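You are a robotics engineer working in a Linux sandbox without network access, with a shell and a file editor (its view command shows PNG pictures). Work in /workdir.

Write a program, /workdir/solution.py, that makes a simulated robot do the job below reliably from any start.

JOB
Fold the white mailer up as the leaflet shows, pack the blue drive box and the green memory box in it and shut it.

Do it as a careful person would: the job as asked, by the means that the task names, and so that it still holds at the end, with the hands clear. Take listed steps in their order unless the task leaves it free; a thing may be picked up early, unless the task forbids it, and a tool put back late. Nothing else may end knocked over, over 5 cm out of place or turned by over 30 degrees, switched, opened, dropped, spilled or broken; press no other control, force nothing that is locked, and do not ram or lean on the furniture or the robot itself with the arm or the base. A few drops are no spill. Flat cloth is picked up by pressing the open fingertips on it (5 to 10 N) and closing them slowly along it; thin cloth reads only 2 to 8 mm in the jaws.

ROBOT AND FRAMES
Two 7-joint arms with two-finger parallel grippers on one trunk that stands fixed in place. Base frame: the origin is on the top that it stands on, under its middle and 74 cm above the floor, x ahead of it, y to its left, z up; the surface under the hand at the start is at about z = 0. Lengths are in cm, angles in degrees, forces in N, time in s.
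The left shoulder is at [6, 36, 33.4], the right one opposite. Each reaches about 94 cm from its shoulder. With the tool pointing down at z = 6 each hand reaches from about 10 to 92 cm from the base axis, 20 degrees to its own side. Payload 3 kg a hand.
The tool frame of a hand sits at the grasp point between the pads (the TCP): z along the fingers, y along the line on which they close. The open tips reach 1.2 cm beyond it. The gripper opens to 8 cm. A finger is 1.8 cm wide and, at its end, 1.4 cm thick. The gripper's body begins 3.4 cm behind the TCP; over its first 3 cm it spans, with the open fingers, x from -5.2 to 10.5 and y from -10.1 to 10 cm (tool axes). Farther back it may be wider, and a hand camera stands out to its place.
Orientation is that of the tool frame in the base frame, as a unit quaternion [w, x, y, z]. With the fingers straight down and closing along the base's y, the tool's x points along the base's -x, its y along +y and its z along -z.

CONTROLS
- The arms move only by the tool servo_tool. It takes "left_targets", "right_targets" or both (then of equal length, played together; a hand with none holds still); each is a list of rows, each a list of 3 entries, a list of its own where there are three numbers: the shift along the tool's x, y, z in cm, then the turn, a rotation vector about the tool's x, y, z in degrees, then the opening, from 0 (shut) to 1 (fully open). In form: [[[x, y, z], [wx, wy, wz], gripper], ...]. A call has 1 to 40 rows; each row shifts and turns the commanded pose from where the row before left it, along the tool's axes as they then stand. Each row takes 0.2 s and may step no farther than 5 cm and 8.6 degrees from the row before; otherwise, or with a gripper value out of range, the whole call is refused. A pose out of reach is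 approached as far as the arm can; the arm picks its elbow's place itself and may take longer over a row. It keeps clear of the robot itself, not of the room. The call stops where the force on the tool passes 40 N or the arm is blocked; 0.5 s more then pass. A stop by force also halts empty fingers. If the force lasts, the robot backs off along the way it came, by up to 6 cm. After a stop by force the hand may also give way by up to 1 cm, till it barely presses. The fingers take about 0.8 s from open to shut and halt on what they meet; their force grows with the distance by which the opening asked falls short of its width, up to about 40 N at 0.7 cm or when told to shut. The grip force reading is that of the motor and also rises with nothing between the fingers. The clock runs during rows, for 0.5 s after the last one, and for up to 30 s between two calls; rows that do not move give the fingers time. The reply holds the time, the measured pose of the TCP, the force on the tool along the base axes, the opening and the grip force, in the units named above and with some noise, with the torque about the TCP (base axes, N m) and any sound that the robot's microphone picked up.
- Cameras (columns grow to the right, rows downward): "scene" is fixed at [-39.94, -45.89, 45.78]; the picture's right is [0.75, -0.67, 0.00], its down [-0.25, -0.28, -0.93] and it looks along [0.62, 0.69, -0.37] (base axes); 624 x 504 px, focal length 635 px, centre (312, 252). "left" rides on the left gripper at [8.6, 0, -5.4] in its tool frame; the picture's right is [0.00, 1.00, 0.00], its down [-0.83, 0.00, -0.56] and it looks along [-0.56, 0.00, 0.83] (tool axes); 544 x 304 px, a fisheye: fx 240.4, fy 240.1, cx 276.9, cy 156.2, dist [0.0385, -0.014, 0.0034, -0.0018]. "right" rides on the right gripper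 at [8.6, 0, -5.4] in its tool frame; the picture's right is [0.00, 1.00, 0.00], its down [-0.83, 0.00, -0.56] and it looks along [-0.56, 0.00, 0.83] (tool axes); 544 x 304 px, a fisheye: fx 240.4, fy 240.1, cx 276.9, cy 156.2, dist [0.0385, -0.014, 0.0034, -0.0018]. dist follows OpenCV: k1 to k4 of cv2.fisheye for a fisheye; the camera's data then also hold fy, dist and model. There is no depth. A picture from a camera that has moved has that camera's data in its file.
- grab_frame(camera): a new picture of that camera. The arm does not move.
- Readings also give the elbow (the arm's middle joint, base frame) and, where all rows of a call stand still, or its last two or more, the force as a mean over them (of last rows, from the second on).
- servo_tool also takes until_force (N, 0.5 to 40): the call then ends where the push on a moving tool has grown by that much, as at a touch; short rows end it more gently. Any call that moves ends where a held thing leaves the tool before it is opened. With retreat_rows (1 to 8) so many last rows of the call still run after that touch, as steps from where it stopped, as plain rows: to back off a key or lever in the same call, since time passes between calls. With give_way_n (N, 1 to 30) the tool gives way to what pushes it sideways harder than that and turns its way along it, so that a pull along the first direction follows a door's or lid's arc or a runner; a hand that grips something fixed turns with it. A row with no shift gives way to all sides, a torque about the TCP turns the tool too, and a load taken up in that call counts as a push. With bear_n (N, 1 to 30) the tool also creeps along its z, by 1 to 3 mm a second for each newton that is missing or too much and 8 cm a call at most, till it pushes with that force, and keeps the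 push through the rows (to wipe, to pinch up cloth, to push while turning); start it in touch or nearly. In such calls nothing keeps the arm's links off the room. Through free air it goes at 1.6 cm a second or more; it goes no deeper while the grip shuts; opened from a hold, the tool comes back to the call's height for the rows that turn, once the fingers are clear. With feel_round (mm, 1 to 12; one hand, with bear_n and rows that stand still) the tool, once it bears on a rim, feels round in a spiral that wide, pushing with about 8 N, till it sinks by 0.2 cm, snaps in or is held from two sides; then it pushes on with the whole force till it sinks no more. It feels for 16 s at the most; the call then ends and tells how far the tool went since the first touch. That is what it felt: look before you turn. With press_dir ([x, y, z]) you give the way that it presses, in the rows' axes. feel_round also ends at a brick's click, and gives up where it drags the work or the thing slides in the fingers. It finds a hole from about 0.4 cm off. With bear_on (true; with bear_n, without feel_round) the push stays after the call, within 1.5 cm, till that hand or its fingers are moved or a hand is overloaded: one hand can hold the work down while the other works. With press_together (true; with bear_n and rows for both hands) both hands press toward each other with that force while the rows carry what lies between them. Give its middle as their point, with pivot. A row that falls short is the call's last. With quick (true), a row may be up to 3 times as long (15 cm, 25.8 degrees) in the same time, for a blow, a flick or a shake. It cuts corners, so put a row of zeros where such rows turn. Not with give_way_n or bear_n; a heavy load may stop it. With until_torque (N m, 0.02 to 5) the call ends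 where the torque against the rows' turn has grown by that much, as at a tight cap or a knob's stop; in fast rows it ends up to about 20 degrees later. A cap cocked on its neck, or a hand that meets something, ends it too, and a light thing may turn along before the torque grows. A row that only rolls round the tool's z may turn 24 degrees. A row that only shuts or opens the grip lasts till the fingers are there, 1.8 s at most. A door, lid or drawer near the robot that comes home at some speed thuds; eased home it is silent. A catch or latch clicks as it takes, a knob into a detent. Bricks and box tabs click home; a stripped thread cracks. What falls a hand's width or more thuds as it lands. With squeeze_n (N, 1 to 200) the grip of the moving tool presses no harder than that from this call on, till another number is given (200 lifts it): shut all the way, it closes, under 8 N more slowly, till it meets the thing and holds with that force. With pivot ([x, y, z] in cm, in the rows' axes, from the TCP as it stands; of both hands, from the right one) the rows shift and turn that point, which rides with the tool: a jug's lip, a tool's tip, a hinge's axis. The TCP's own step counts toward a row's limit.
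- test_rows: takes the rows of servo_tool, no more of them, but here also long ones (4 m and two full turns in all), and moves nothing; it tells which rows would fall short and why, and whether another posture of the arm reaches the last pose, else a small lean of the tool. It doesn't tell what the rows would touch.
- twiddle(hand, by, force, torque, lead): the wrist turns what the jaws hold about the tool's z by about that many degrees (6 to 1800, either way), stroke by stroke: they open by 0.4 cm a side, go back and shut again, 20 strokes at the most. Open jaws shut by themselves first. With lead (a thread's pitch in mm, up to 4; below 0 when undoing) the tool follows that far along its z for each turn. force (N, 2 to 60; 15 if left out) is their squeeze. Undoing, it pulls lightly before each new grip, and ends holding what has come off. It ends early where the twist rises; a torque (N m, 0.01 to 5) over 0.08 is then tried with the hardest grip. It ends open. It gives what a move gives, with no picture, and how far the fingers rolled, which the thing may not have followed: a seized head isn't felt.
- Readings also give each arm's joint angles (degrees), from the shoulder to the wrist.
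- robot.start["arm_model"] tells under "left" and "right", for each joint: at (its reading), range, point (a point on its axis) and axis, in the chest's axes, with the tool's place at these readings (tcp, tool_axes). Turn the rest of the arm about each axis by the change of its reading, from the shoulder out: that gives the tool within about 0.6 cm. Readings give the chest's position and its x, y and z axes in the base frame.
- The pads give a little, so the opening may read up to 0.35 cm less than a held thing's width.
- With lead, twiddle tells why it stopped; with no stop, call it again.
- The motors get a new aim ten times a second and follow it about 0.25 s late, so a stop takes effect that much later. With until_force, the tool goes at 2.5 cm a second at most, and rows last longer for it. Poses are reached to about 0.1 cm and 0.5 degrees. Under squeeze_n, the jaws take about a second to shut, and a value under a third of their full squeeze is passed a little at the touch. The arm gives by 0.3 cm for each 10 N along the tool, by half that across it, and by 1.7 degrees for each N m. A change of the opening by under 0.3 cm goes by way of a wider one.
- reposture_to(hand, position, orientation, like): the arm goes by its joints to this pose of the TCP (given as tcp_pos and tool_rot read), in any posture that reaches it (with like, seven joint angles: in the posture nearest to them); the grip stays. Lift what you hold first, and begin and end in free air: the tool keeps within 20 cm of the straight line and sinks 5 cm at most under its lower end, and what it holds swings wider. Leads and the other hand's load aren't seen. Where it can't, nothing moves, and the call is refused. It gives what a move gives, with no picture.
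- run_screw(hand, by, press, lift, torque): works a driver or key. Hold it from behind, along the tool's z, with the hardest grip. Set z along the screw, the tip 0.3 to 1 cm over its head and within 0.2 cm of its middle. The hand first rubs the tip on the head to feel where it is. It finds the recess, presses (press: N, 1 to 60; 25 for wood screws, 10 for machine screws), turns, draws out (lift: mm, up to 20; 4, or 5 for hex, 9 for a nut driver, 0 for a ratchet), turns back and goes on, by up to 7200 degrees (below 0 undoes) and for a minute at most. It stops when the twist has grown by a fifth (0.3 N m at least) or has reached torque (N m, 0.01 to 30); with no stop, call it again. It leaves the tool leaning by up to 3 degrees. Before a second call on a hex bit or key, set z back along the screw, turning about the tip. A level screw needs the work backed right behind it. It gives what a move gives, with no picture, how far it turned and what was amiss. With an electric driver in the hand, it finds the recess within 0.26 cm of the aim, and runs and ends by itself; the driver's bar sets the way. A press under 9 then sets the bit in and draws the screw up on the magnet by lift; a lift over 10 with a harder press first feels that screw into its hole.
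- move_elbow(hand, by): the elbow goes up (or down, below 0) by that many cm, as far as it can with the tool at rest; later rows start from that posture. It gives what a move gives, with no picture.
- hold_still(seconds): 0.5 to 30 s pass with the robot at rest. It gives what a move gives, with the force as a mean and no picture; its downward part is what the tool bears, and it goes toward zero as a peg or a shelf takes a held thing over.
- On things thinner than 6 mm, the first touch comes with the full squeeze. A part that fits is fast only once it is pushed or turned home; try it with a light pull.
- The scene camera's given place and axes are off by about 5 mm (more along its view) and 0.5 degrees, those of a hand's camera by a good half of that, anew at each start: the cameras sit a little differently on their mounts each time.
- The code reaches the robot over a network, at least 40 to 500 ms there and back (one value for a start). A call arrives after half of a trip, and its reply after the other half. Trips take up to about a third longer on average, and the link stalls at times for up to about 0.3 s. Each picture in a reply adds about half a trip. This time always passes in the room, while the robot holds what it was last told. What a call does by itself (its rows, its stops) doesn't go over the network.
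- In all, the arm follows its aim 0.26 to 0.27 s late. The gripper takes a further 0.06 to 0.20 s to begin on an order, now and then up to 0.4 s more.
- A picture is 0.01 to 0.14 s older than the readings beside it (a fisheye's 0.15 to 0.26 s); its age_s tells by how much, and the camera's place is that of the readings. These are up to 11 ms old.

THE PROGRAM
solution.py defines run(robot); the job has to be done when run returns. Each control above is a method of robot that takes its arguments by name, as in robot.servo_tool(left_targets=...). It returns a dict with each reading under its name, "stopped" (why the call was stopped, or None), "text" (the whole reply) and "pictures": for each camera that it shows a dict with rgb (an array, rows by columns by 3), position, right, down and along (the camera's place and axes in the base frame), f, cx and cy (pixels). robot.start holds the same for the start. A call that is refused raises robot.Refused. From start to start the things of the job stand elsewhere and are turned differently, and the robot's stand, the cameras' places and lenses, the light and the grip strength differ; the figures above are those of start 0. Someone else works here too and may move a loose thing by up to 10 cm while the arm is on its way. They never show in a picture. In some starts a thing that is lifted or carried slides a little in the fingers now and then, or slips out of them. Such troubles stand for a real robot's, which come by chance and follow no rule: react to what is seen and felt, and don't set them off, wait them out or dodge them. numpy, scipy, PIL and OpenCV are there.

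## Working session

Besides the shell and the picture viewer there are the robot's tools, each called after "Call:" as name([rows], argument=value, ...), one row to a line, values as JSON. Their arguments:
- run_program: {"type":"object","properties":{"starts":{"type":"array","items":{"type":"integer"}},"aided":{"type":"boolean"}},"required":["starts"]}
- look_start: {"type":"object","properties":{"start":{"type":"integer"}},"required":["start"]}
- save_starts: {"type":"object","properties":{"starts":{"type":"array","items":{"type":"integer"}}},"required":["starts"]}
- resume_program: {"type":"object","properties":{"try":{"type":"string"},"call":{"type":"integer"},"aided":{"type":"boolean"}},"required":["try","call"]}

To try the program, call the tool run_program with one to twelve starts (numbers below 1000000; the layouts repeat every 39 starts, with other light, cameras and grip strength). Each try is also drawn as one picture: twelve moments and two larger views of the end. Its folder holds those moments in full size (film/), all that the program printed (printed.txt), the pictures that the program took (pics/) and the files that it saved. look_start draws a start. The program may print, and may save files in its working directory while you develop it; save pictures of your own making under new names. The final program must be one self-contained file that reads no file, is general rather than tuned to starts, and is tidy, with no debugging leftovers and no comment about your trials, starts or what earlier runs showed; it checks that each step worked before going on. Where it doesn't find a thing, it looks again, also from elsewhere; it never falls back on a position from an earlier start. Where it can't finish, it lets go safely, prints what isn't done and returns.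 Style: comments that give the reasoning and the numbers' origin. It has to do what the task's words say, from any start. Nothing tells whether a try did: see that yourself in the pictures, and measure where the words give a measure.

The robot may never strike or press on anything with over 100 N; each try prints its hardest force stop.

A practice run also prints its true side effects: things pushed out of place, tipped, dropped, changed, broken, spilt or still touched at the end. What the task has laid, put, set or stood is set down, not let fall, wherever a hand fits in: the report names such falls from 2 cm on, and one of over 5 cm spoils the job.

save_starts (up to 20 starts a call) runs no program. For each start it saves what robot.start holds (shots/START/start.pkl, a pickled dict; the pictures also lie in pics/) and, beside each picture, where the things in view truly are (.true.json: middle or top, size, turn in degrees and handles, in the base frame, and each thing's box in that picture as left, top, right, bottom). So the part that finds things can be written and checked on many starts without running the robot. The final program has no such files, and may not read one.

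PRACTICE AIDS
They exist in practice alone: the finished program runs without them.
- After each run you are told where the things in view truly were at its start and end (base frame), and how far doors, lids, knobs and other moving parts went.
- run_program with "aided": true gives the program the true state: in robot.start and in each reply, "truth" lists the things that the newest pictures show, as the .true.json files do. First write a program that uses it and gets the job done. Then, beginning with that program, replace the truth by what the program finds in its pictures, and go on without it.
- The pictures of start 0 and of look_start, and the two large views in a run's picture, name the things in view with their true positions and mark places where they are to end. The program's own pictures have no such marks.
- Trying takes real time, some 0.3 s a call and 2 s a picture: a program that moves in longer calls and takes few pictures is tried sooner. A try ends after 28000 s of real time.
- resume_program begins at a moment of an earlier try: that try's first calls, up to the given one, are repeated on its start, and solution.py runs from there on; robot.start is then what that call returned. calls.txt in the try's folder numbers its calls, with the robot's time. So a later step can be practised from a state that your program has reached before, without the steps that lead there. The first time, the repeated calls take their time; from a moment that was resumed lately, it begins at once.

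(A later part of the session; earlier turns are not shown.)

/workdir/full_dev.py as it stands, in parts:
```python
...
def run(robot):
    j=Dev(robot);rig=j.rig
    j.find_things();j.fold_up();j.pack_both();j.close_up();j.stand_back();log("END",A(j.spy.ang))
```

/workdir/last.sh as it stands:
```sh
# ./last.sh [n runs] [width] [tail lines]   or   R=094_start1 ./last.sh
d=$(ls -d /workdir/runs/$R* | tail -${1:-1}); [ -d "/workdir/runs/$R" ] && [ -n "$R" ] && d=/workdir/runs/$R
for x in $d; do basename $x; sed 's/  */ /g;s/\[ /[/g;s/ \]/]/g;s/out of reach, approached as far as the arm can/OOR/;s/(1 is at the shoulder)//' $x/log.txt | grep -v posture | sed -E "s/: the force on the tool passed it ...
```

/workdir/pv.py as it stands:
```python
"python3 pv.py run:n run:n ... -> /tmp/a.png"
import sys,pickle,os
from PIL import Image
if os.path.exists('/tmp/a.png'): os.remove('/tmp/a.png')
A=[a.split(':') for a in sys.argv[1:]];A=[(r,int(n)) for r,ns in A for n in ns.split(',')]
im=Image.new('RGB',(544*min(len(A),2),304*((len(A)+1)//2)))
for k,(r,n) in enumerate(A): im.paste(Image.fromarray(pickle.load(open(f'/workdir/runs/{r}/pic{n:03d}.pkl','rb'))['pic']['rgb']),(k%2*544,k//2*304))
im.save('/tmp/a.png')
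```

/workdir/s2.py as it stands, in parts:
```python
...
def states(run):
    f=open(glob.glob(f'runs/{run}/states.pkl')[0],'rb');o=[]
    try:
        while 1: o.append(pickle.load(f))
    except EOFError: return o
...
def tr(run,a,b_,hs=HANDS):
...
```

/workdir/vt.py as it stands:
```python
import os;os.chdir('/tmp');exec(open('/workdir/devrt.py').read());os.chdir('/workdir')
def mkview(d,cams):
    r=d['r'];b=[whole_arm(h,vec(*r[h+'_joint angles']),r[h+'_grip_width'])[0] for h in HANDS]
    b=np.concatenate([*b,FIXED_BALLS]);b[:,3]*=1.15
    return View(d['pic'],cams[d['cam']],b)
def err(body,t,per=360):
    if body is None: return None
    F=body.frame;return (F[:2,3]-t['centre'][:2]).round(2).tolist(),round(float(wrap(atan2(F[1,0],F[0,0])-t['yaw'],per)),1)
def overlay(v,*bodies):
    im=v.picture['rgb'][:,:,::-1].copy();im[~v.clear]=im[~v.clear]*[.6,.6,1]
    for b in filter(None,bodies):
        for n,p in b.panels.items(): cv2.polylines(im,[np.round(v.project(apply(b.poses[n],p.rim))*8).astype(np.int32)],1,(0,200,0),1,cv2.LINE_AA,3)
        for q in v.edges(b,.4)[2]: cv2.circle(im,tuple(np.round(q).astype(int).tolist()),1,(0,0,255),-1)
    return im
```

```bash
cd /workdir && cat src/e_rig.py src/c_card.py src/k_run.py s2.py
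```

```text
# ---------------------------------------------------------------- driving the robot

class Mishap(Exception):
    """A move was stopped, or did not feel as it should; the step is tried again."""


class Way(NamedTuple):
    """A waypoint.  A stroke is a list of them that begins in free air."""
    pose: np.ndarray
    opening: float
    stride: float = 2.5  # cm a row on the way there, which sets the speed
    force: float = 0     # push by which the waypoint is felt for, along the way there
    squeeze: float = 24  # a much harder grip on thin card sets off the 40 N stop
    grips: bool = False  # whether the jaws have to hold something by now
    spare: bool = False  # left out once two tabs have clicked home


class Rig:
    """The robot's controls in terms of base-frame poses."""

    def __init__(self, robot):
        self.robot, self.reading = robot, robot.start
        self.aim = {hand: Way(self.pose(hand), min(self.width(hand), 8)) for hand in HANDS}
        self.clicks = self.full_squeeze = 0

    def pose(self, hand):
        pose = shift(*self.reading[hand + "_tcp_pos"])
        pose[:3, :3] = Rotation.from_quat(np.roll(self.reading[hand + "_tool_rot"], -1)).as_matrix()
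        return pose

    def joints(self, hand):
        return vec(*self.reading[hand + "_joint angles"])

    def force(self, hand):
        return vec(*self.reading[hand + "_contact_force"])

    def width(self, hand):
        return max(self.reading[hand + "_grip_width"], 0)

    def balls(self, hand):
        return whole_arm(hand, self.joints(hand), self.width(hand))[0]

    def call(self, control, **arguments):
        try:
            self.reading = getattr(self.robot, control)(**arguments)
        except self.robot.Refused as refusal:
            raise Mishap(str(refusal)) from None
        self.clicks += self.reading["text"].count("click")
        self.full_squeeze = max(self.full_squeeze, *(self.reading[h + "_grip_force"] for h in HANDS))

    def take_aim(self, *hands):
        for hand in hands:
            self.aim[hand] = self.aim[hand]._replace(pose=self.pose(hand))

    def steps(self, hand, ways):
        """The ways cut up into rows, each of which may turn by 8.6 degrees at most."""
        steps = [self.aim[hand]]
        for way in ways:
            poses = line(steps[-1].pose, way.pose, way.stride + 1e-6, min(8, 2 + 4 * way.stride))
            steps += [way._replace(pose=pose) for pose in poses]
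        return steps[1:]

    def play(self, hand, ways):
        steps, jerks = self.steps(hand, ways), []
        while steps:
            part = list(takewhile(lambda way: way.squeeze == steps[0].squeeze, steps[:40]))
            rows = [[*np.array(step_between(a.pose, b.pose)).tolist(), float(b.opening) / 8]
                    for a, b in zip([self.aim[hand]] + part, part)]
            # A limit slows the jaws, and lessens their force only if it is under 3/4 of the full one.
            squeeze = part[0].squeeze if part[0].squeeze < 0.75 * self.full_squeeze else 200
            self.call("servo_tool", squeeze_n=squeeze, **{hand + "_targets": rows})
            text, other_aim = self.reading["text"], self.aim[OTHER[hand]]
            stop = re.search(r"stopped in row (\d+)", text)
            part = part[:max(int(stop[1]), 1)] if stop else part
            self.aim[hand], steps = part[-1], steps[len(part):]
            if self.reading["stopped"]:
                self.take_aim(*HANDS)  # a stop makes both hands aim at where they are
                # Card that slips jerks the hand just to its limit, while a collision passes it,
                # and card that gives way in the jaws counts as having left them.  After those the
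                # move goes on, unless it is stuck; a real loss shows in the opening.
                jerks.append(self.pose(hand)[:3, 3])
                is_stuck = np.sum(norm(jerks - jerks[-1]) < 1) > 2
                if is_stuck or not re.search("limit at 40 N|left the tool", text):
                    raise Mishap(self.reading["stopped"])
                self.play(OTHER[hand], [other_aim._replace(stride=0.2)])
            elif "out of reach" in text:
                self.take_aim(hand)
                if norm(step_between(self.pose(hand), part[-1].pose)[0]) > 1.5:
                    raise Mishap("a pose was out of reach")
            steps = self.steps(hand, steps)

    def nudge(self, hand, move, stride=1):
        aim = self.aim[hand]
        self.play(hand, [aim._replace(pose=shift(*move) @ aim.pose, stride=stride)])

    def feel(self, hand, direction, force):
        """Go on or back till the hand pushes with this force, and tell by how much."""
        start, gone, pushes = self.aim[hand].pose, 0, []
        for _ in range(8):
            pushes.append(-self.force(hand) @ direction)
            missing = force - pushes[-1]
            if -5 < missing < 1.5 + 0.1 * force or gone > 0.8:
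                break
            # The arm gives by 0.3 cm for 10 N, but it sticks and slips; so once it has pushed
            # too hard, it goes by half steps.
            step = missing / (33 if max(pushes) < force else 66)
            self.nudge(hand, direction * min(step, 0.4), 0.1)
            gone = (self.aim[hand].pose - start)[:3, 3] @ direction
        if max(pushes) < 0.4 * force:
            raise Mishap("the %s hand met nothing where it should" % hand)
        return direction * gone

    def perform(self, hand, frame, stroke):
        """Play a stroke that is given in this frame.  What is felt shifts the rest of it."""
        # The first opening gets a row of its own, which lasts till the fingers are there.
        ways = [Way(frame @ stroke[0].pose, self.aim[hand].opening, squeeze=stroke[0].squeeze)]
        felt, clicks = vec(0, 0, 0), self.clicks
        for before, way in zip(stroke[:1] + stroke, stroke):
            if way.spare and self.clicks >= clicks + 2:
                continue
            felt *= not way.spare
            ways.append(way._replace(pose=shift(*felt) @ frame @ way.pose))
            if way.force or way.grips:
                self.play(hand, ways)
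                ways = []
            if way.force:
                felt += self.feel(hand, unit((frame @ (way.pose - before.pose))[:3, 3]), way.force)
            if way.grips and self.width(hand) < 0.1:
                raise Mishap("the %s hand closed on nothing" % hand)
        self.play(hand, ways)

    def reposture(self, hand, joints):
        """Move the joints straight to this posture, unless that is refused."""
        pose = chain(hand, joints)[0][0]
        turned = np.roll(Rotation.from_matrix(pose[:3, :3]).as_quat(), 1)
        try:
            self.call("reposture_to", hand=hand, position=pose[:3, 3].tolist(),
                      orientation=turned.tolist(), like=joints.tolist())
        except Mishap:
            return False
        self.take_aim(hand)
        if self.reading["stopped"]:
            raise Mishap(self.reading["stopped"])
        return True

    def picture(self, camera):
        return self.robot.grab_frame(camera=camera)["pictures"][camera]


# ---------------------------------------------------------------- the mailer
# Mailer frame: origin under the middle of the bottom, x to the right, y toward the lid.
# The outlines are those of the flat blank, measured on rectified pictures.  Panels at the
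# two sides are keyed (name, side), with side +1 for right and -1 for left.

CARD = 0.3  # thickness; the creases lie in its middle


class Panel:
    """A flat convex slab that turns on its parent about a crease."""

    def __init__(self, outline, parent=None, crease=(0, 0), axis=(0, 0, 0), thickness=CARD):
        self.parent, self.axis, self.half = parent, vec(*axis), thickness / 2
        self.crease = vec(*crease, self.half)
        corners = np.array([(x, y, self.half) for x, y in outline])
        rim = []  # points along the outline, each with its tangent and its outward normal
        for a, b in zip(corners, np.roll(corners, -1, 0)):
            outward = np.cross(unit(b - a), (0, 0, 1))
            outward *= np.sign(outward @ (a - corners.mean(0)))
            rim += [(point, unit(b - a), outward)
                    for point in np.linspace(a, b, int(norm(b - a) / 0.6) + 1, endpoint=False)]
        self.rim, self.tangents, self.outward = np.array(rim).transpose(1, 0, 2)
        grid = np.mgrid[-21:22, -11:28, self.half:self.half + 0.5].reshape(3, -1).T
        inside = np.all(dot(grid[:, None] - self.rim, self.outward) < 0, 1)
        self.points = np.concatenate([self.rim, grid[inside]])


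def rectangle(x0, x1, y0, y1):
    return [(x0, y0), (x1, y0), (x1, y1), (x0, y1)]


def blank():
    tuck = [(-7.15, 21.75), (7.15, 21.75), (7.15, 25.3), (5.5, 26.95), (-5.5, 26.95), (-7.15, 25.3)]
    panels = {
        "bottom": Panel(rectangle(-8.83, 8.83, -5.4, 5.4)),
        "front": Panel(rectangle(-8.5, 8.5, -11.22, -5.4), "bottom", (0, -5.4), (-1, 0, 0)),
        "back": Panel(rectangle(-8.5, 8.5, 5.4, 11.3), "bottom", (0, 5.4), (1, 0, 0)),
        "lid": Panel(rectangle(-7.7, 7.7, 11.3, 21.75), "back", (0, 11.3), (1, 0, 0)),
        "tuck": Panel(tuck, "lid", (0, 21.75), (1, 0, 0)),
    }
    ear = [(8.5, 5.65), (13.35, 5.65), (13.35, 9.35), (10.9, 10.85), (8.5, 10.95)]
    wing = [(7.7, 11.45), (9, 11.8), (10.3, 12.7), (12.55, 15.8), (12.55, 19.1), (7.7, 20.8)]
    for side in (1, -1):
        for name, parent, outline in (
                ("front ear", "front", [(x, -y) for x, y in ear]),
                ("back ear", "back", ear),
                ("wing", "lid", wing),
                ("outer", "bottom", rectangle(8.83, 14.73, -5.45, 5.45)),
                ("top", ("outer", side), rectangle(14.73, 15.4, -5.05, 5.05)),
                ("inner", ("top", side), [(15.4, -5.05), (21, -4.75), (21, 4.75), (15.4, 5.05)])):
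            outline = [(side * x, y) for x, y in outline]
            panels[name, side] = Panel(outline, parent, outline[0], (0, -side, 0))
    return panels


BLANK = blank()
BOX_SIZE = {"blue": (10.5, 4.5, 1.6), "green": (8.8, 4.6, 1.6)}
BOXES = {colour: {"box": Panel(rectangle(-a / 2, a / 2, -b / 2, b / 2), thickness=height)}
         for colour, (a, b, height) in BOX_SIZE.items()}
ON_EDGE = {colour: {"box": Panel(rectangle(-a / 2, a / 2, -b / 2, b / 2), thickness=height)}
           for colour, (a, height, b) in BOX_SIZE.items()}
RIM = 6.2  # height of the folded mailer's walls


class Body:
    """The mailer or a box as it is believed to be: its frame and the angles of its creases."""

    def __init__(self, panels, frame, angles=None):
        self.panels, self.frame = panels, frame
        self.angles = {name: 0.0 for name in panels} | (angles or {})
        self.poses = {None: frame}
        for name, panel in panels.items():
            fold = turn(panel.axis * self.angles[name])
            fold[:3, 3] = panel.crease - fold[:3, :3] @ panel.crease
            self.poses[name] = self.poses[panel.parent] @ fold

    def at(self, frame):
        return Body(self.panels, frame, self.angles)

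    def moved(self, x, y, yaw):
        return self.at(self.frame @ on_table(x, y, yaw))

    def folded(self, angles):
        return Body(self.panels, self.frame, self.angles | angles)

    def points(self):
        return np.concatenate([apply(self.poses[name], panel.points)
                               for name, panel in self.panels.items()])


def run(robot):
    job = Job(Rig(robot))
    steps = [("find the things", job.find_things), ("fold the mailer", job.fold_up),
             ("pack the two boxes", job.pack_both), ("shut the mailer", job.close_up)]
    try:
        while steps:
            steps[0][1]()
            print("Done:", steps.pop(0)[0])
    except Exception as failure:  # whatever it is, the hands still let go and draw back
        print("Gave up on %s.  Not done: %s." % (failure, ", ".join(name for name, _ in steps)))
    try:
        job.stand_back()
    except Mishap as mishap:
        print("The hands could not draw fully back:", mishap)
from vt import *
from plan import things
FA=(0,2,3,4,5,8,18,19,20,22,23,26,27,29,35,38)
def leafpts(s):
    t=things(s).get('mailer leaflet')
    if not t: return np.zeros((0,3))
    g=np.array([(x,-9.65+z*.51,z) for x in np.linspace(-21,21,22) for z in np.linspace(0,26.5,15)])
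    return apply(on_table(*t['centre'][:2],t['yaw']),g)
LEAF=np.concatenate([leafpts(s) for s in FA]);BACK=np.array([(-5-z*.51,y,z) for y in range(-38,39,2) for z in range(0,27,2)])
FX=dict(A=cKDTree(LEAF),B=cKDTree(BACK),AB=cKDTree(np.r_[LEAF,BACK]))
b=Bench(None)
def rate(fam,spot,angs,w,stroke,hold=None,full=False):
    b.fixed=FX[fam];S=[Body(BLANK,on_table(*spot),a) for a in angs];b.mailer=S[0]
    pts=np.concatenate([s.points() for s in S]);c=b.fixed.query(pts,distance_upper_bound=5)[0].min();up=pts[pts[:,2]>.6]
    if len(up): c=min(c,gap(np.insert(up,3,0,1),FIXED_BALLS))
    if c<1: return -9
    r=b.plan(S[0].frame,w,stroke,hold,S)[::4]
    return (round(c,1),*r) if full else round(float(max(min(r[0],c+.5),-8)),1)
def search(name,f,*ranges,top=6):
    t=time.time();R=sorted([(f(*p),*p) for p in product(*ranges)],key=lambda r:-r[0]);print(name,f'{time.time()-t:.0f}s',*[str(r).replace(' ','') for r in R[:top]]);return R
EB={('back ear',1):82,('back ear',-1):82};EF={('front ear',1):82,('front ear',-1):82}
def LK(s): return {('outer',s):90,('top',s):90,('inner',s):90}
BOX={**EB,**EF,**LK(1),**LK(-1),'back':84,'front':84};B45={**EB,'back':45};W45={**B45,**EF,'front':44};W90={**W45,'back':89,'front':89}
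def ear(fam,spot,s,end,p,hp,hl,hx,st,hy=7.7):
    w='left' if s*sin(spot[2])>0 else 'right'
    return rate(fam,spot,st,w,fold_ear(s,end,0,p),bear_down(vec(-hx*s,hy*end,.3),attitude(-s,0,hl,hp)))
def wall(fam,spot,w,s,end,p0,p1,st): return rate(fam,spot,[{**st,('back' if end>0 else 'front'):a} for a in(10,45,93)],w,fold_wall(s,end,0,p0,p1))
def parts(h,q,o):
    p,u,l=arm_balls(h,vec(*q));hb=hand_balls(p,8);O=whole_arm(OTHER[h],vec(*o),8)[0];f=lambda a,b:round(float(gap(a,b)[0]),1)
    print(p[0,:3,3],'post u/l/h',f(u,POST_BALLS),f(l,POST_BALLS),f(hb,POST_BALLS),'ped',f(l,FIXED_BALLS[-14:]),f(hb,FIXED_BALLS[-14:]),'self',f(l,u[:,:4]),f(hb,u[:,:4]),'other',f(u,O),f(l,O),f(hb,O),'hand-fore',f(hb[:,:16],l[:,:4]))
def states(run):
    f=open(glob.glob(f'runs/{run}/states.pkl')[0],'rb');o=[]
    try:
        while 1: o.append(pickle.load(f))
    except EOFError: return o
def job(run,n):
    j=Job(None);Dev.load(j,glob.glob(f'/workdir/runs/{run}/job{n}.pkl')[0]);return j
def why(j,h,q,bodies=None):
    p,u,l=arm_balls(h,q);R=j.room(whole_arm(OTHER[h],j.rest[OTHER[h]],8),bodies);W=np.concatenate([u,l,hand_balls(p)],1);f=lambda a:round(float(np.min(a)),1)
    return dict(joint=f(joint_room(q)),self=f(gap(W[:,11:],u[:,:4])),fix=f(gap(W[:,11:],FIXED_BALLS)),other=f(gap(W,R.other_arm)),leaf=f(R.distance(R.fixed,W)),work=f(R.distance(R.work,W[:,:19])))
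def sdbox(p,c,h):
    q=np.abs(p-c)-h;return norm(np.maximum(q,0))+np.minimum(q.max(-1),0)
def hand_sdf(p,w):
    "p in tool frame -> dict part: distances"
    x,y,z=p.T;ay=np.abs(y)-w/2
    o=np.interp(-z,[.5,1,1.5,2.3,3.5],[1.34,1.63,2.03,2.4,2.42]);i=np.interp(-z,[.6,.61,2.1],[0,.4,1.1]);hx=np.interp(-z,[.5,3],[.89,1.07])
    Z=0*z;S=lambda *a:np.stack([Z+v for v in a],1)
    return dict(fin=sdbox(S(x,ay,z),S(0,(o+i)/2,-1.14),S(hx,(o-i)/2,2.36)),
      body=sdbox(p,vec(0,0,-7.2),S(np.interp(-z,[3.4,4.8,10],[1.7,1.95,2.8]),np.interp(-z,[3.4,4.8,10],[9.3,10.1,10.3]),3.75)),
      black=sdbox(p,vec(-3.6,0,-6),vec(1.6,1.6,1.6)),cam=norm(p-(9.1,0,-6.4))-2,wrist=np.maximum(np.hypot(x,y)-4.6,z+10))
def hgap(way,body,skip=(),top=3,only=None):
    I=inverse(way.pose);R=[]
    for n,p in body.panels.items():
        for k,d in hand_sdf(apply(I@body.poses[n],p.points),way.opening).items():
            if (k,short(n)) not in skip and (only is None or k in only): R.append((round(float(d.min()-p.half),2),k,short(n)))
    return sorted(R)[:top]
def MB(**k):
    N={short(n):n for n in BLANK};N['B']='back';return Body(BLANK,np.eye(4),BOX|{N[a]:v for a,v in k.items()})
def tr(run,a,b_,hs=HANDS):
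    "hands in the mailer frame (of the last look) for calls a..b"
    d=glob.glob(f'runs/{run}')[0];jn=max(n for n in (int(os.path.basename(f)[3:-4]) for f in glob.glob(d+'/job*.pkl')) if n<=a)
    j=Job(None);Dev.load(j,f'{d}/job{jn}.pkl');I=inverse(j.mailer.frame);f=open(d+'/states.pkl','rb');R=Rig.__new__(Rig)
    try:
      while 1:
        R.reading=r=pickle.load(f)
        if a<=r['n']<=b_: print(re.sub(r' +',' ',' '.join([str(r['n'])]+[f"{h[0]}{(I@R.pose(h)@shift(0,0,TIP))[:3,3]} F{(R.force(h)@I[:3,:3].T).round().astype(int)} w{R.width(h):.1f}/{r[h+'_grip_force']:.0f}" for h in hs if R.pose(h)[2,3]<28])),(r['stopped'] or '')[:18])
    except EOFError: pass
def mapim(j,extra=()):
    im=np.full(GRID.shape,40,np.uint8);im[j.table]=(60,60,160);im[j.free]=(200,200,200);im[j.zone]=im[j.zone]*(1,.8,.6)
    for c,b_ in j.boxes.items(): im[footprint(b_.points(),0)]=(255,0,0) if c=='blue' else (0,160,0)
    im[footprint(j.mailer.points(),0)]=255;im=cv2.resize(im,None,fx=4,fy=4,interpolation=0);P=lambda x,y:(int((y+75.5)*4),int((x+30.5)*4))
    for y in(36,-36):
        for r in(10,24,30): cv2.circle(im,P(6,y),r*4,(0,0,0))
    cv2.circle(im,P(0,0),20,(0,0,0))
    for x,y,c in extra: cv2.circle(im,P(x,y),2,c,-1)
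    return im[::-1,::-1]
def views(j,run,ns):
    o=[]
    for n in ns:
        v=mkview(pickle.load(open(f'runs/{run}/pic{n:03d}.pkl','rb')),j.cameras);v.clear&=sample(np.float32(j.free),(v.ground-GRID[0,0])[...,1::-1])>.9;o.append(v.classify())
    return o
```

```bash
cd /workdir && cat > t2.py <<'E'
from s2 import *
tr('114_start1018',171,232)
print()
for r in ['114_start1019']:
    import subprocess
    print(subprocess.run(f'R={r} ./last.sh 1 150 | grep -n "ro2\|ro9\|ro8"',shell=True,capture_output=True,text=True).stdout)
E
python3 t2.py; R=114_start1026 ./last.sh 1 150 | tail -32
```

```text
172 l[23.8 -0.3 8.3] F[ 1 -1 0] w0.0/10 
173 l[23.8 -0.3 8.3] F[0 0 1] w0.0/9 r[-7.7 1.2 10.4] F[0 0 1] w0.4/0 
174 l[23.8 -0.3 8.3] F[ 0 0 -1] w0.0/9 r[-7.7 1.2 7.6] F[-2 0 18] w8.0/0 
175 l[23.8 -0.3 8.3] F[0 0 1] w0.0/9 r[-7.7 1.3 7.7] F[-1 0 13] w8.0/0 
176 l[23.8 -0.3 8.3] F[-1 0 1] w0.0/10 r[-7.7 -0.5 7. ] F[-2 -3 24] w7.9/0 
177 l[23.8 -0.3 8.3] F[0 1 1] w0.0/9 r[-7.8 0. 5.3] F[-2 -2 20] w0.1/0 
178 l[ 7.9 -0.2 5.9] F[-1 1 2] w5.0/0 r[-7.8 -0. 5.3] F[ 0 -2 19] w0.0/0 
179 l[ 7.2 -0.2 2.3] F[-2 0 1] w4.2/0 r[-7.8 -0. 5.3] F[-1 -3 20] w0.0/0 
180 l[ 7.9 -0.2 2.4] F[ 6 -1 4] w1.9/30 r[-7.8 0. 5.5] F[-1 0 8] w0.0/0 stopped in row 4 (
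181 l[ 8. -0.2 2.4] F[ 6 -2 5] w1.8/26 r[-7.8 0. 5.3] F[-2 1 25] w0.0/0 
182 l[ 8.4 -0.3 2.5] F[2 3 5] w0.9/32 r[-7.7 0. 5.3] F[-1 0 23] w0.0/0 
183 l[ 8.3 -0.3 2.3] F[-2 0 1] w1.2/2 r[-7.7 0. 5.3] F[-1 0 23] w0.0/0 
184 l[ 8.5 -0.4 1.9] F[ 5 1 18] w0.9/13 r[-7.7 0. 5.2] F[-1 0 23] w0.0/0 
185 l[ 8.5 -0.4 1.8] F[ 6 1 17] w0.9/14 r[-7.7 0. 5.2] F[-1 0 22] w0.0/0 
186 l[ 8.5 -0.4 1.8] F[ 8 -1 24] w0.9/13 r[-7.7 0. 5.2] F[-1 0 22] w0.0/0 
187 l[ 8.4 -0.4 1.8] F[ 7 1 25] w1.2/0 r[-7.7 0. 5.2] F[-1 0 22] w0.0/0 
188 l[ 8.4 -0.3 2.2] F[ 1 -1 0] w0.9/32 r[-7.7 0. 5.3] F[-1 0 23] w0.0/0 
189 l[ 8.3 -0.3 2.2] F[-3 0 0] w1.2/1 r[-7.7 0. 5.2] F[ 0 0 23] w0.0/0 
190 l[ 8.4 -0.3 1.9] F[ 9 -1 20] w0.9/16 r[-7.7 0. 5.2] F[ 1 0 22] w0.0/0 
191 l[ 8.3 -0.3 1.8] F[1 0 3] w1.2/0 r[-7.7 0. 5.5] F[ 0 -1 12] w0.1/0 stopped in row 3 (
192 l[ 8.3 -0.3 1.8] F[0 1 3] w1.2/0 r[-7.7 0. 5.2] F[-2 1 24] w0.1/0 
193 l[ 8.3 -0.3 1.8] F[-1 2 14] w1.2/0 r[-7.7 0. 5.2] F[-1 0 23] w0.0/0 
194 l[ 8.3 -0.3 1.8] F[ 2 3 22] w1.2/0 r[-7.7 0. 5.2] F[-2 0 22] w0.0/0 
195 l[ 8.3 -0.4 2.4] F[-7 0 0] w0.9/32 r[-7.7 0. 5.2] F[-2 0 23] w0.0/0 
196 l[ 8.4 -0.4 2.3] F[-3 0 0] w1.3/1 r[-7.6 0.1 5.2] F[ 0 0 23] w0.0/0 
197 l[ 8.4 -0.4 2.1] F[ 3 2 20] w0.9/16 r[-7.7 0.1 5.2] F[ 0 0 24] w0.0/0 
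198 l[ 8.4 -0.4 1.8] F[ 3 -2 13] w1.2/0 r[-7.7 0.1 5.2] F[ 0 -1 23] w0.0/0 
199 l[ 8.4 -0.4 1.8] F[ 2 0 22] w1.2/0 r[-7.7 0.1 5.2] F[-1 1 23] w0.0/0 
200 l[ 8.4 -0.3 2.4] F[-4 1 0] w0.9/32 r[-7.7 0.1 5.2] F[-1 0 23] w0.0/0 
201 l[ 8.5 -0.4 2.3] F[-3 0 0] w1.2/1 r[-7.7 0.1 5.2] F[ 0 -1 22] w0.0/0 
202 l[ 8.5 -0.4 2.1] F[ 4 1 18] w0.9/15 r[-7.7 0. 5.2] F[ 0 0 22] w0.0/0 
203 l[ 8.4 -0.4 2. ] F[ 3 1 17] w0.9/15 r[-7.7 0.1 5.2] F[ 0 1 23] w0.0/0 
204 l[ 8.4 -0.4 1.9] F[ 4 1 18] w0.9/15 r[-7.7 0.1 5.2] F[-2 0 23] w0.0/0 
205 l[ 8.5 -0.4 1.8] F[ 5 1 22] w0.9/15 r[-7.7 0.1 5.2] F[-1 0 22] w0.0/0 
206 l[ 8.5 -0.4 1.8] F[ 3 1 14] w1.2/0 r[-7.7 0.1 5.2] F[ 0 0 23] w0.0/0 
207 l[ 8.4 -0.4 1.8] F[ 5 1 22] w1.2/0 r[-7.7 0. 5.2] F[-1 0 22] w0.0/0 
208 l[ 8.6 -0.3 8.1] F[ 0 -1 -1] w3.0/0 r[-7.7 0. 5.2] F[-1 0 23] w0.0/0 
209 l[ 8.6 -0.3 8. ] F[0 0 0] w3.0/0 r[-7.7 0. 5.5] F[1 0 6] w0.2/0 
210 l[ 8.6 -0.3 8. ] F[0 0 0] w3.0/0 r[-7.8 1.3 10.2] F[0 0 0] w0.2/0 
211 l[ 8.6 -0.3 8. ] F[-1 1 -1] w3.0/0 
212 l[-1.7 -3.9 17.3] F[1 0 0] w3.0/0 
213 l[-3.4 1.6 26.7] F[0 0 0] w3.0/0 
215 l[-13.2 -12.2 22.5] F[0 0 0] w3.0/0 
216 
217 l[14.7 -0.4 9.4] F[0 1 0] w3.0/0 
218 l[14.7 -0.4 9.4] F[0 0 0] w3.0/0 r[-7.6 0.5 10.3] F[ 1 -1 0] w0.2/0 
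219 l[14.7 -0.4 9.4] F[-1 0 0] w3.0/0 r[-7.7 0.4 7.5] F[-2 -1 14] w8.0/0 
220 l[14.7 -0.4 9.4] F[1 0 0] w3.0/0 r[-7.8 0. 6.9] F[-3 1 24] w7.9/0 
221 l[14.7 -0.4 9.4] F[0 0 0] w3.0/0 r[-7.8 0. 5.2] F[-2 -3 21] w0.2/0 
222 l[8. 0.1 6.8] F[ 1 0 -1] w5.9/0 r[-8.5 -0.1 5.5] F[ 0 -2 13] w0.3/0 stopped in row 20 
223 l[8. 0. 6.7] F[ 0 -1 0] w7.4/0 r[-8.5 -0.1 5.5] F[ 0 -3 10] w0.3/0 
224 l[10.2 -0. 13.3] F[0 0 0] w7.4/0 r[-8.5 -0.1 5.5] F[ 0 -2 11] w0.3/0 
225 l[10.2 -0. 13.3] F[ 0 0 -1] w7.4/0 r[-8.5 -0. 5.8] F[ 0 -2 26] w1.5/0 
226 l[10.2 -0. 13.3] F[-2 0 0] w7.4/0 r[-13.4 -0. 8.2] F[0 1 0] w1.7/0 
227 l[11.4 -2.5 10.8] F[1 0 0] w7.4/0 r[-13.4 -0. 8.1] F[-1 0 0] w1.7/0 
228 r[-13.4 -0. 8.1] F[ 0 0 -1] w1.7/0 
229 r[-13.3 -0. 8.1] F[0 1 0] w1.7/0 
230 r[-7.5 11.4 13.3] F[0 0 0] w1.7/0 
231 r[ 2. -1.8 26.7] F[-1 0 0] w1.7/0 


258 t693 L2.8 see [27.9 10. 119.3] |
273 t736 R2.2 see [28.2 10. 120.1] lw90 |
280 t757 L2.6 see [27.9 -9.8 60.6] |
293 t797 L2.2 see [27.9 -9.8 60.4] rw90 |
305 t838 R2.6 see [27.8 -9.6 60.7] T25 | true [-0.3 -0.1 0.3]
 313>> stopped in row 4 (right hand) at 46 N
! 313 shutting the lid: stopped in row 4 (right hand) at 46 N
322 t893 R1.8 see [29.9 -13.9 -29.5] L-8 T29 | true [-3.7 2.7 90.5] B91 L82 T95 lt86
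! again 322 shutting the lid
 326>> stopped in row 6 (left hand) at 63 N
! 326 moving the mailer: stopped in row 6 (left hand) at 63 N
336 t923 L2.5 see [29.9 -13.9 -29.5] | true [-3.4 3.4 88.5] B91 L82 T94 lt86
! 336 moving the mailer: the mailer does not look as it should
342 t932 see [29.9 -13.9 -29.5] | true [-3.4 3.4 88.5] B91 L82 T94 lt86
! 342 moving the mailer: the mailer does not look as it should
348 t943 see [29.9 -13.9 -29.5] | true [-3.4 3.4 88.5] B91 L82 T94 lt86
! 348 moving the mailer: the mailer does not look as it should
354 t952 see [29.9 -13.9 -29.5] | true [-3.4 3.4 88.5] B91 L82 T94 lt86
! 354 moving the mailer: the mailer does not look as it should
360 t961 see [29.9 -13.9 -29.5] | true [-3.4 3.4 88.5] B91 L82 T94 lt86
! 360 moving the mailer: the mailer does not look as it should
366 t971 see [29.9 -13.9 -29.5] | true [-3.4 3.4 88.5] B91 L82 T94 lt86
! 366 moving the mailer: the mailer does not look as it should
372 t980 see [29.9 -13.9 -29.5] | true [-3.4 3.4 88.5] B91 L82 T94 lt86
! 372 moving the mailer: the mailer does not look as it should
378 t990 see [29.9 -13.9 -29.5] | true [-3.4 3.4 88.5] B91 L82 T94 lt86
! 378 moving the mailer: the mailer does not look as it should
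384 t999 see [29.9 -13.9 -29.5] | true [-3.4 3.4 88.5] B91 L82 T94 lt86
! 384 moving the mailer: the mailer does not look as it should
390 t1009 see [29.9 -13.9 -29.5] | true [-3.4 3.4 88.5] B91 L82 T94 lt86
! 390 moving the mailer: the mailer does not look as it should
CRASH Unfinished('moving the mailer') [('st', 71), ('step', 113), ('make_room', 103), ('attempt', 72), ('attempt', 52)]/workdir/t2.py:6: SyntaxWarning: invalid escape sequence '\|'
  print(subprocess.run(f'R={r} ./last.sh 1 150 | grep -n "ro2\|ro9\|ro8"',shell=True,capture_output=True,text=True).stdout)
```

```bash
cd /workdir && cat > t2.py <<'E'
from s2 import *
tr('114_start1026',305,322)
S=states('114_start1026')
for r in S:
    if 305<=r['n']<=318: print(r['n'], r['text'][:150].replace('\n',' '))
E
python3 t2.py; ls runs/114_start1026 | head -80 | tr '\n' ' '; sed -n 305,318p runs/114_start1026/calls.txt | cut -c1-150; cat src/f_see.py | sed -n 150,333p
```

```text
306 r[-1.7 7. 24.1] F[ 0 0 -1] w5.0/0 
307 l[15.7 5.3 8.3] F[-1 0 0] w7.2/0 r[-1.7 7. 24.1] F[0 0 0] w5.0/0 
308 l[ 8.3 0. 11. ] F[-1 0 0] w7.2/0 r[-1.7 7. 24.1] F[ 0 -1 0] w5.0/0 
309 l[8.2 0. 7. ] F[ 0 1 21] w7.2/0 r[-1.7 7. 24.1] F[-1 0 0] w5.0/0 
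310 l[8.2 0. 7. ] F[ 1 1 20] w7.2/0 r[-1.7 3.6 12. ] F[1 0 2] w8.0/0 
311 l[8.1 0. 7. ] F[ 0 0 22] w7.2/0 r[-2. -2. 14.4] F[-1 2 2] w8.0/0 
312 l[8.1 0. 7. ] F[ 1 1 21] w7.2/0 r[-1.9 -5.2 7.3] F[0 1 2] w6.2/1 
313 l[8.1 0. 7.1] F[ 1 -1 2] w7.2/0 r[-1.7 -5.5 6.8] F[0 2 3] w6.1/2 stopped in row 4 (
314 l[8.1 0. 7.1] F[ 0 -1 5] w8.0/0 r[-1.9 -5.5 7. ] F[0 0 0] w6.1/0 
315 l[13.2 0.1 9.7] F[ 1 -1 0] w8.0/0 r[-1.9 -5.5 7. ] F[ 0 -1 1] w6.1/0 
316 l[13.2 0.1 9.7] F[0 0 0] w8.0/0 r[-2.1 -5.5 7.2] F[1 0 1] w7.6/0 
317 l[13.2 0.1 9.7] F[0 0 0] w8.0/0 r[-2.4 -5.6 14.3] F[0 0 0] w7.6/0 
318 l[15.1 4.6 8.1] F[ 0 0 -1] w8.0/0 r[-2.4 -5.6 14.3] F[-1 0 0] w7.6/0 
319 r[-2.4 -5.6 14.3] F[0 0 0] w7.6/0 
320 r[ 3.4 -4.9 21.7] F[0 0 0] w7.6/0 
321 r[ 3. 2.7 26.7] F[0 0 1] w7.6/0 
306 time: 841.2 left_tcp_pos: [31.13, 43.96, 36.7] left_tool_rot: [-0.292, -0.001, 0.956, 0.0] left_contact_force: [0.9, 0.0, -0.2] left_wrist_torque: [-0
307 time: 844.5 left_tcp_pos: [31.77, 7.44, 8.63] left_tool_rot: [-0.539, -0.187, 0.782, -0.253] left_contact_force: [-0.2, -0.6, 0.0] left_wrist_torque: 
308 time: 846.2 left_tcp_pos: [32.46, -1.25, 11.2] left_tool_rot: [-0.565, -0.383, 0.651, -0.332] left_contact_force: [-0.4, -0.9, 0.4] left_wrist_torque:
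309 time: 849.8 left_tcp_pos: [32.39, -1.41, 7.2] left_tool_rot: [-0.571, -0.377, 0.65, -0.331] left_contact_force: [-0.8, 1.0, 20.8] left_wrist_torque: [
310 time: 858.9 left_tcp_pos: [32.4, -1.42, 7.2] left_tool_rot: [-0.572, -0.376, 0.65, -0.331] left_contact_force: [-0.4, 1.4, 20.3] left_mean force: [-0.
311 time: 867.7 left_tcp_pos: [32.4, -1.43, 7.2] left_tool_rot: [-0.572, -0.376, 0.65, -0.331] left_contact_force: [-0.2, 0.4, 22.2] left_wrist_torque: [-
312 time: 876.5 left_tcp_pos: [32.41, -1.44, 7.2] left_tool_rot: [-0.571, -0.376, 0.65, -0.332] left_contact_force: [-0.7, 1.1, 20.6] left_wrist_torque: [
313 time: 878.1 left_tcp_pos: [32.4, -1.45, 7.24] left_tool_rot: [-0.572, -0.376, 0.649, -0.332] left_contact_force: [0.9, 0.2, 2.4] left_wrist_torque: [-
314 time: 879.5 left_tcp_pos: [32.39, -1.46, 7.24] left_tool_rot: [-0.573, -0.376, 0.648, -0.332] left_contact_force: [0.7, -0.1, 5.3] left_mean force: [0
315 time: 881.4 left_tcp_pos: [34.78, 3.02, 9.84] left_tool_rot: [-0.571, -0.376, 0.65, -0.331] left_contact_force: [1.0, 0.4, 0.5] left_wrist_torque: [0.
316 time: 882.5 left_tcp_pos: [34.83, 2.98, 9.85] left_tool_rot: [-0.572, -0.376, 0.649, -0.332] left_contact_force: [-0.6, -0.1, -0.1] left_wrist_torque:
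317 time: 884.6 left_tcp_pos: [34.83, 2.99, 9.85] left_tool_rot: [-0.572, -0.376, 0.649, -0.332] left_contact_force: [0.3, -0.3, -0.1] left_wrist_torque: 
318 time: 886.2 left_tcp_pos: [32.17, 6.57, 8.46] left_tool_rot: [-0.542, -0.135, 0.785, -0.268] left_contact_force: [0.1, 0.0, -1.0] left_wrist_torque: [
calls.txt film film.png job101.pkl job107.pkl job112.pkl job128.pkl job134.pkl job139.pkl job152.pkl job17.pkl job179.pkl job185.pkl job202.pkl job226.pkl job240.pkl job251.pkl job258.pkl job273.pkl job280.pkl job293.pkl job305.pkl job322.pkl job53.pkl job58.pkl job73.pkl job81.pkl job94.pkl log.txt pic005.pkl pic007.pkl pic010.pkl pic012.pkl pic014.pkl pic017.pkl pic021.pkl pic027.pkl pic031.pkl pic037.pkl pic053.pkl pic058.pkl pic073.pkl pic081.pkl pic094.pkl pic101.pkl pic107.pkl pic112.pkl pic128.pkl pic134.pkl pic139.pkl pic152.pkl pic179.pkl pic185.pkl pic202.pkl pic226.pkl pic230.pkl pic240.pkl pic243.pkl pic251.pkl pic258.pkl pic273.pkl pic280.pkl pic293.pkl pic305.pkl pic322.pkl pic330.pkl pic332.pkl pic336.pkl pic338.pkl pic340.pkl pic342.pkl pic344.pkl pic346.pkl pic348.pkl pic350.pkl pic352.pkl pic354.pkl pic356.pkl pic358.pkl pic360.pkl 305 837.7 s grab_frame
306 841.2 s reposture_to
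307 844.5 s reposture_to
308 846.2 s reposture_to
309 849.8 s servo_tool
310 858.9 s servo_tool
311 867.7 s servo_tool
312 876.5 s servo_tool
313 878.1 s servo_tool
314 879.5 s servo_tool
315 881.4 s servo_tool
316 882.5 s servo_tool
317 884.6 s servo_tool
318 886.2 s reposture_to

    for reach in reaches:
        matches = [view.edges(model(values), reach) for view in views]
        for _ in range(3):  # Gauss-Newton, with little weight on edges that do not belong
            miss = misses(values, matches)
            slope = np.array([(misses(values + step, matches) - miss) / 0.01
                              for step in np.diag(0.01 * spread)])
            weight = 0.3 / (1 + (miss / (3 * reach)) ** 2)
            values = values - spread * np.linalg.solve(
                slope * weight @ slope.T + np.eye(len(values)),
                slope * weight @ miss + values / spread)
    seen = np.sum(np.abs(misses(values, matches)) < 2.5)
    return model(values), seen / max(sum(match[-1] for match in matches), 20)


def climb(score, body, size):
    """Shift and turn the body, in ever smaller steps, for as long as its score rises."""
    best = score(body)
    while size > 0.3:
        steps = np.diag(vec(1, 1, 3) * size)
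        tries = [body.moved(*step) for step in (*steps, *-steps)]
        scores = [score(other) for other in tries]
        if max(scores) > best:
            best, body = max(scores), tries[np.argmax(scores)]
        else:
            size /= 2
    return body


def plan_view(views, image_of, height=0):
    """Mean over the views of image_of(view), seen from above on GRID, and where it was seen."""
    total = count = 0
    for view in views:
        pixels = view.project(GRID + (0, 0, height))
        clear = sample(view.clear.astype(np.float32), pixels) > 0.99
        total = total + clear * sample(image_of(view).astype(np.float32), pixels)
        count = count + clear
    return (total / np.maximum(count, 1)).astype(np.float32), count > 0


def footprint(points, margin):
    mask = np.zeros(GRID.shape[:2], np.uint8)
    cells = np.round(points[:, :2] - GRID[0, 0, :2]).astype(int)
    mask[tuple(np.clip(cells, 0, np.subtract(mask.shape, 1)).T)] = 1
    return cv2.dilate(mask, disc(margin)) > 0


def distance_from(cells):
    return cv2.distanceTransform(np.uint8(~cells), cv2.DIST_L2, 5)


def find_blank(views):
    """Slide the flat blank's shape, with a rim of table round it, over the whole plan view."""
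    plan = np.pad(plan_view(views, lambda view: view.evidence)[0], 31)
    best = (-np.inf,)
    for yaw in range(0, 360, 4):
        shape = np.zeros((63, 63), np.uint8)
        for panel in BLANK.values():
            rim = apply(rz(yaw), panel.rim)[:, 1::-1] + 31
            cv2.fillPoly(shape, [np.round(rim * 8).astype(np.int32)], 1, shift=3)
        rim = cv2.dilate(shape, disc(3)) - shape
        template = (shape / shape.sum() - rim / rim.sum()).astype(np.float32)
        scores = cv2.matchTemplate(plan, template, cv2.TM_CCORR)
        x, y, _ = GRID.reshape(-1, 3)[scores.argmax()]
        best = max(best, (scores.max(), x, y, yaw))
    return Body(BLANK, on_table(*best[1:]))


def calibrate(mailer, views, cameras):
    """The blank lies still while the cameras move, which reveals how they sit on their mounts."""
    def model(values):
        for camera, error in zip(cameras, values[3:].reshape(-1, 6)):
            camera.error = shift(*error[:3]) @ turn(error[3:])
        return mailer.moved(*values[:3])

    return refine(model, [3, 3, 8] + [0.3] * 6 * len(cameras), views, (2, 1, 0.5, 0.4))


def find_box(colour, views, mailer, others, allowed):
    """The box of this colour in the allowed cells of GRID, or None.  If it has slipped from a
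    hand, it may stand on its edge or lie on the mailer's rim."""
    plan = plan_view(views, lambda view: view.coloured(colour), 1.2)[0] * allowed
    plan = cv2.blur(plan, (5, 5))
    x, y, _ = GRID.reshape(-1, 3)[plan.argmax()]
    views = sorted(views, key=lambda view: norm(view.stated[:3, 3] - (x, y, 0)))
    views = [view for view in views if view.shows(vec(x, y, 1), 0)][:3]
    if plan.max() < 0.1 or not views:  # the print fills half the window, or a quarter in glare
        return None
    gains = []
    for view in views:
        gain = view.evidence.copy()
        for other in (mailer, *others):
            gain[(view.cover(other) > 0) & (gain > 0)] = 0
        gains.append(gain + 2 * view.coloured(colour))

    def score(box):
        return sum(cv2.sumElems(gain * view.cover(box))[0] for view, gain in zip(views, gains))

    def fitted(model, level):
        boxes = [Body(model, shift(x, y, level) @ rz(yaw) @ shift(along, 0.8, 0))
                 for yaw, along in product(range(0, 360, 15), (-3, 0, 3))]
        return climb(score, max(boxes, key=score), 2)

    boxes = [fitted(BOXES[colour], 0), fitted(ON_EDGE[colour], 0), fitted(BOXES[colour], RIM)]
    over_mailer = np.all(np.abs(apply(inverse(mailer.frame), boxes[2].frame[:3, 3])[:2]) < (9.3, 6.4))
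    box = max(boxes if over_mailer and mailer.angles["inner", -1] > 75 else boxes[:2], key=score)
    box, seen = refine(lambda values: box.moved(*values), (1, 1, 6), views, (0.8, 0.4))
    # Where it lies over the mailer, its outline does not show.
    over_table = np.mean(~footprint(mailer.points(), 1)[footprint(box.points(), 0)])
    return box if seen >= 0.4 * over_table else None


def learn_table(camera, views):
    """The table is the bluest thing of any size ahead of the robot."""
    hues = np.concatenate([view.table_hues() for view in views if view.camera is camera])
    camera.table_hue = np.median(hues[hues[:, 0] > np.percentile(hues[:, 0], 85) - 0.12], 0)


def find_table(views):
    """The cells of GRID in the table's rectangle, and those where bare table was seen."""
    bare = plan_view(views, lambda view: view.thing < 0.3)[0] > 0.2
    bare = cv2.morphologyEx(bare.astype(np.uint8), cv2.MORPH_OPEN, disc(2))
    _, labels, statistics, _ = cv2.connectedComponentsWithStats(bare)
    ahead = (np.abs(GRID[..., 0] - 19) < 14) & (np.abs(GRID[..., 1]) < 40)
    parts = [k for k in np.unique(labels[ahead]) if k and statistics[k, cv2.CC_STAT_AREA] > 100]
    cells = GRID[np.isin(labels, parts)]
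    low, high = np.percentile(cells, (0.3, 99.7), axis=0)
    return np.all((GRID >= low) & (GRID <= high), -1), bare > 0


def obstacle_points(cells):
    """Points that fill other things on these cells.  Their height can't be seen; they are taken
    to rise away from the robot as steeply and as high as the leaflet on its stand does."""
    image = cells.astype(np.float32)
    depth = sum(sample(image, (GRID - k * unit(GRID) - GRID[0, 0])[..., 1::-1]) for k in range(1, 15))
    return np.concatenate([GRID[cells & (2 * depth >= z)] + (0, 0, z) for z in range(0, 28, 3)])


def agreement(views, body):
    """How much better the body explains the pictures than bare table does."""
    return sum(cv2.sumElems(view.evidence * view.cover(body))[0] for view in views)


def fit_mailer(guesses, views, unsure):
    """Find the mailer near the best of these guesses.  The creases in `unsure` may be at any angle;
    the others are only let creep a little."""
    def score(body):
        return agreement(views, body)

    mailer = max((climb(score, guess, 4) for guess in guesses), key=score)
    for name in unsure:
        # Where the outline does not tell, the believed angle stays.
        believed = mailer.angles[name]
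        mailer = max((mailer.folded({name: angle}) for angle in (believed, *range(0, 97, 6))),
                     key=lambda body: score(body) - 0.6 * abs(body.angles[name] - believed))
    mailer = climb(score, mailer, 1)
    if mailer.angles["inner", 1] > 75:  # a locked side fixes the walls
        loose = ["lid"] + [name for name in ("tuck", ("wing", 1), ("wing", -1)) if mailer.angles[name] > 5]
    else:
        loose = [name for name in ("front", "back") if mailer.angles[name] > 5]
    loose += [(name, side) for side in (1, -1) for name in ("outer", "inner")
              if 20 < mailer.angles["inner", side] < 75]
    loose = list(dict.fromkeys([*loose, *unsure]))

    def model(values):
        angles = {name: mailer.angles[name] + change for name, change in zip(loose, values[3:])}
        return Body(BLANK, mailer.frame @ on_table(*values[:3]), mailer.angles | angles)

    return refine(model, [1, 1, 4] + [6 if name in unsure else 2 for name in loose], views)


def lies_inside(view, mailer, colour):
    """Whether 3 square cm of this box's print are seen in the open mailer, and none beyond its rim.
    Gloss washes the print out in there, so it is compared with the card round it."""
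    def seen(image, spots):
        return sample(np.float32(image), view.project(apply(mailer.frame, spots)))

    channel, least = (0, 0.35) if colour == "blue" else (1, 0.09)
    hues = seen(view.hue[..., channel], np.mgrid[-7:7.1:0.5, -4.5:4.6:0.5, 2.5:3].reshape(3, -1).T)
    rim = np.mgrid[-10:11, -8:7, RIM:7].reshape(3, -1).T
    rim = rim[(np.abs(rim[:, 0]) > 8.5) | (rim[:, 1] < -6.5)]
    return np.sum(hues - np.median(hues) > least) > 12 and seen(view.coloured(colour), rim).sum() < 2
```

```bash
cd /workdir && cat > t2.py <<'E'
from s2 import *
S=states('114_start1026')
for r in S:
    if r['n']==313: print(r['text'][-700:])
for run in ['114_start1019','114_start1020','114_start1021','114_start1022','114_start1027']:
    try:
        S=states(run)
    except Exception as e: continue
    d=glob.glob(f'runs/{run}')[0];jn=sorted(int(os.path.basename(f)[3:-4]) for f in glob.glob(d+'/job*.pkl'))
    print(run);tr(run,jn[-2]+4,jn[-2]+10)
E
python3 t2.py; python3 pv.py 114_start1026:305,322,330
```

```text
ft_elbow: [33.1, 53.88, 33.64]
right_tcp_pos: [31.87, -13.82, 8.04]
right_tool_rot: [0.004, -0.508, 0.86, 0.036]
right_contact_force: [-1.3, 1.3, 3.1]
right_wrist_torque: [0.03, 0.14, -0.09]
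right_grip_width: 6.13
right_grip_force: 1.5
right_joint angles: [-10.5, 3.3, 50.4, 166.7, 7.9, 10.2, -29.1]
right_elbow: [14.01, -31.03, 64.65]
right joints allow a turn about the tool's z of: [150.0, -230.0]
chest position: [-0.02, -0.01, 33.41]
chest axes: [[1.0, 0.0, 0.0], [0.0, 1.0, 0.0], [0.0, 0.0, 1.0]]
stops so far: 1, the hardest at 46 N
stopped in row 4 (right hand): the force on the tool passed its limit at 46 N (the readings are from after the stop); the commanded pose is now the measured one
114_start1022
349 l[ 1.9 3.6 11.8] F[-1 -1 2] w8.0/0 r[-8.2 -0. 7.1] F[ 1 0 22] w7.2/0 
350 l[ 2.2 -2.7 13.9] F[1 2 2] w8.0/0 r[-8.3 -0. 7.1] F[ 1 1 22] w7.2/0 
351 l[ 2.1 -5.5 6.8] F[-1 0 2] w6.1/0 r[-8.3 -0. 7.1] F[ 0 0 22] w7.2/0 
352 l[ 2.1 -5.9 14.6] F[0 0 0] w6.1/0 r[-8.3 -0. 7.1] F[ 0 1 22] w7.2/0 
353 l[ 2.1 -5.9 14.6] F[ 0 -1 -1] w6.1/0 r[-8.3 -0. 7.3] F[ 0 -1 -1] w7.2/0 
354 l[ 2.1 -5.9 14.6] F[ 1 0 -1] w6.1/0 r[-8.1 -0.1 11.1] F[0 0 0] w7.2/0 
355 l[ 2.1 -5.9 14.6] F[0 0 0] w6.1/0 
114_start1027
335 l[ 8.3 -0.1 7. ] F[ 1 -1 19] w7.2/0 r[-1.7 6.9 24.1] F[1 1 0] w5.0/0 
336 l[ 8.3 -0. 7. ] F[ 0 -1 17] w7.2/0 r[-1.8 3.6 12. ] F[-1 -1 2] w8.0/0 
337 l[ 8.3 -0. 7. ] F[ 1 -1 18] w7.2/0 r[-2.1 -2. 14.5] F[-1 1 2] w8.0/0 
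338 l[ 8.2 -0. 7. ] F[ 1 -1 18] w7.2/0 r[-2. -5.2 7.2] F[1 1 2] w6.1/1 
339 l[ 8.3 -0. 7. ] F[ 2 -1 17] w7.2/0 r[-2.1 -5.8 13.9] F[0 0 0] w6.1/0 
340 l[ 8.3 -0. 7. ] F[ 1 -2 18] w7.2/0 r[-2.1 -5.8 14.7] F[ 0 -1 0] w6.1/0 
341 l[ 8.3 -0. 7.3] F[ 0 0 -1] w7.2/0 r[-2. -5.8 14.8] F[1 0 0] w6.1/0 
```

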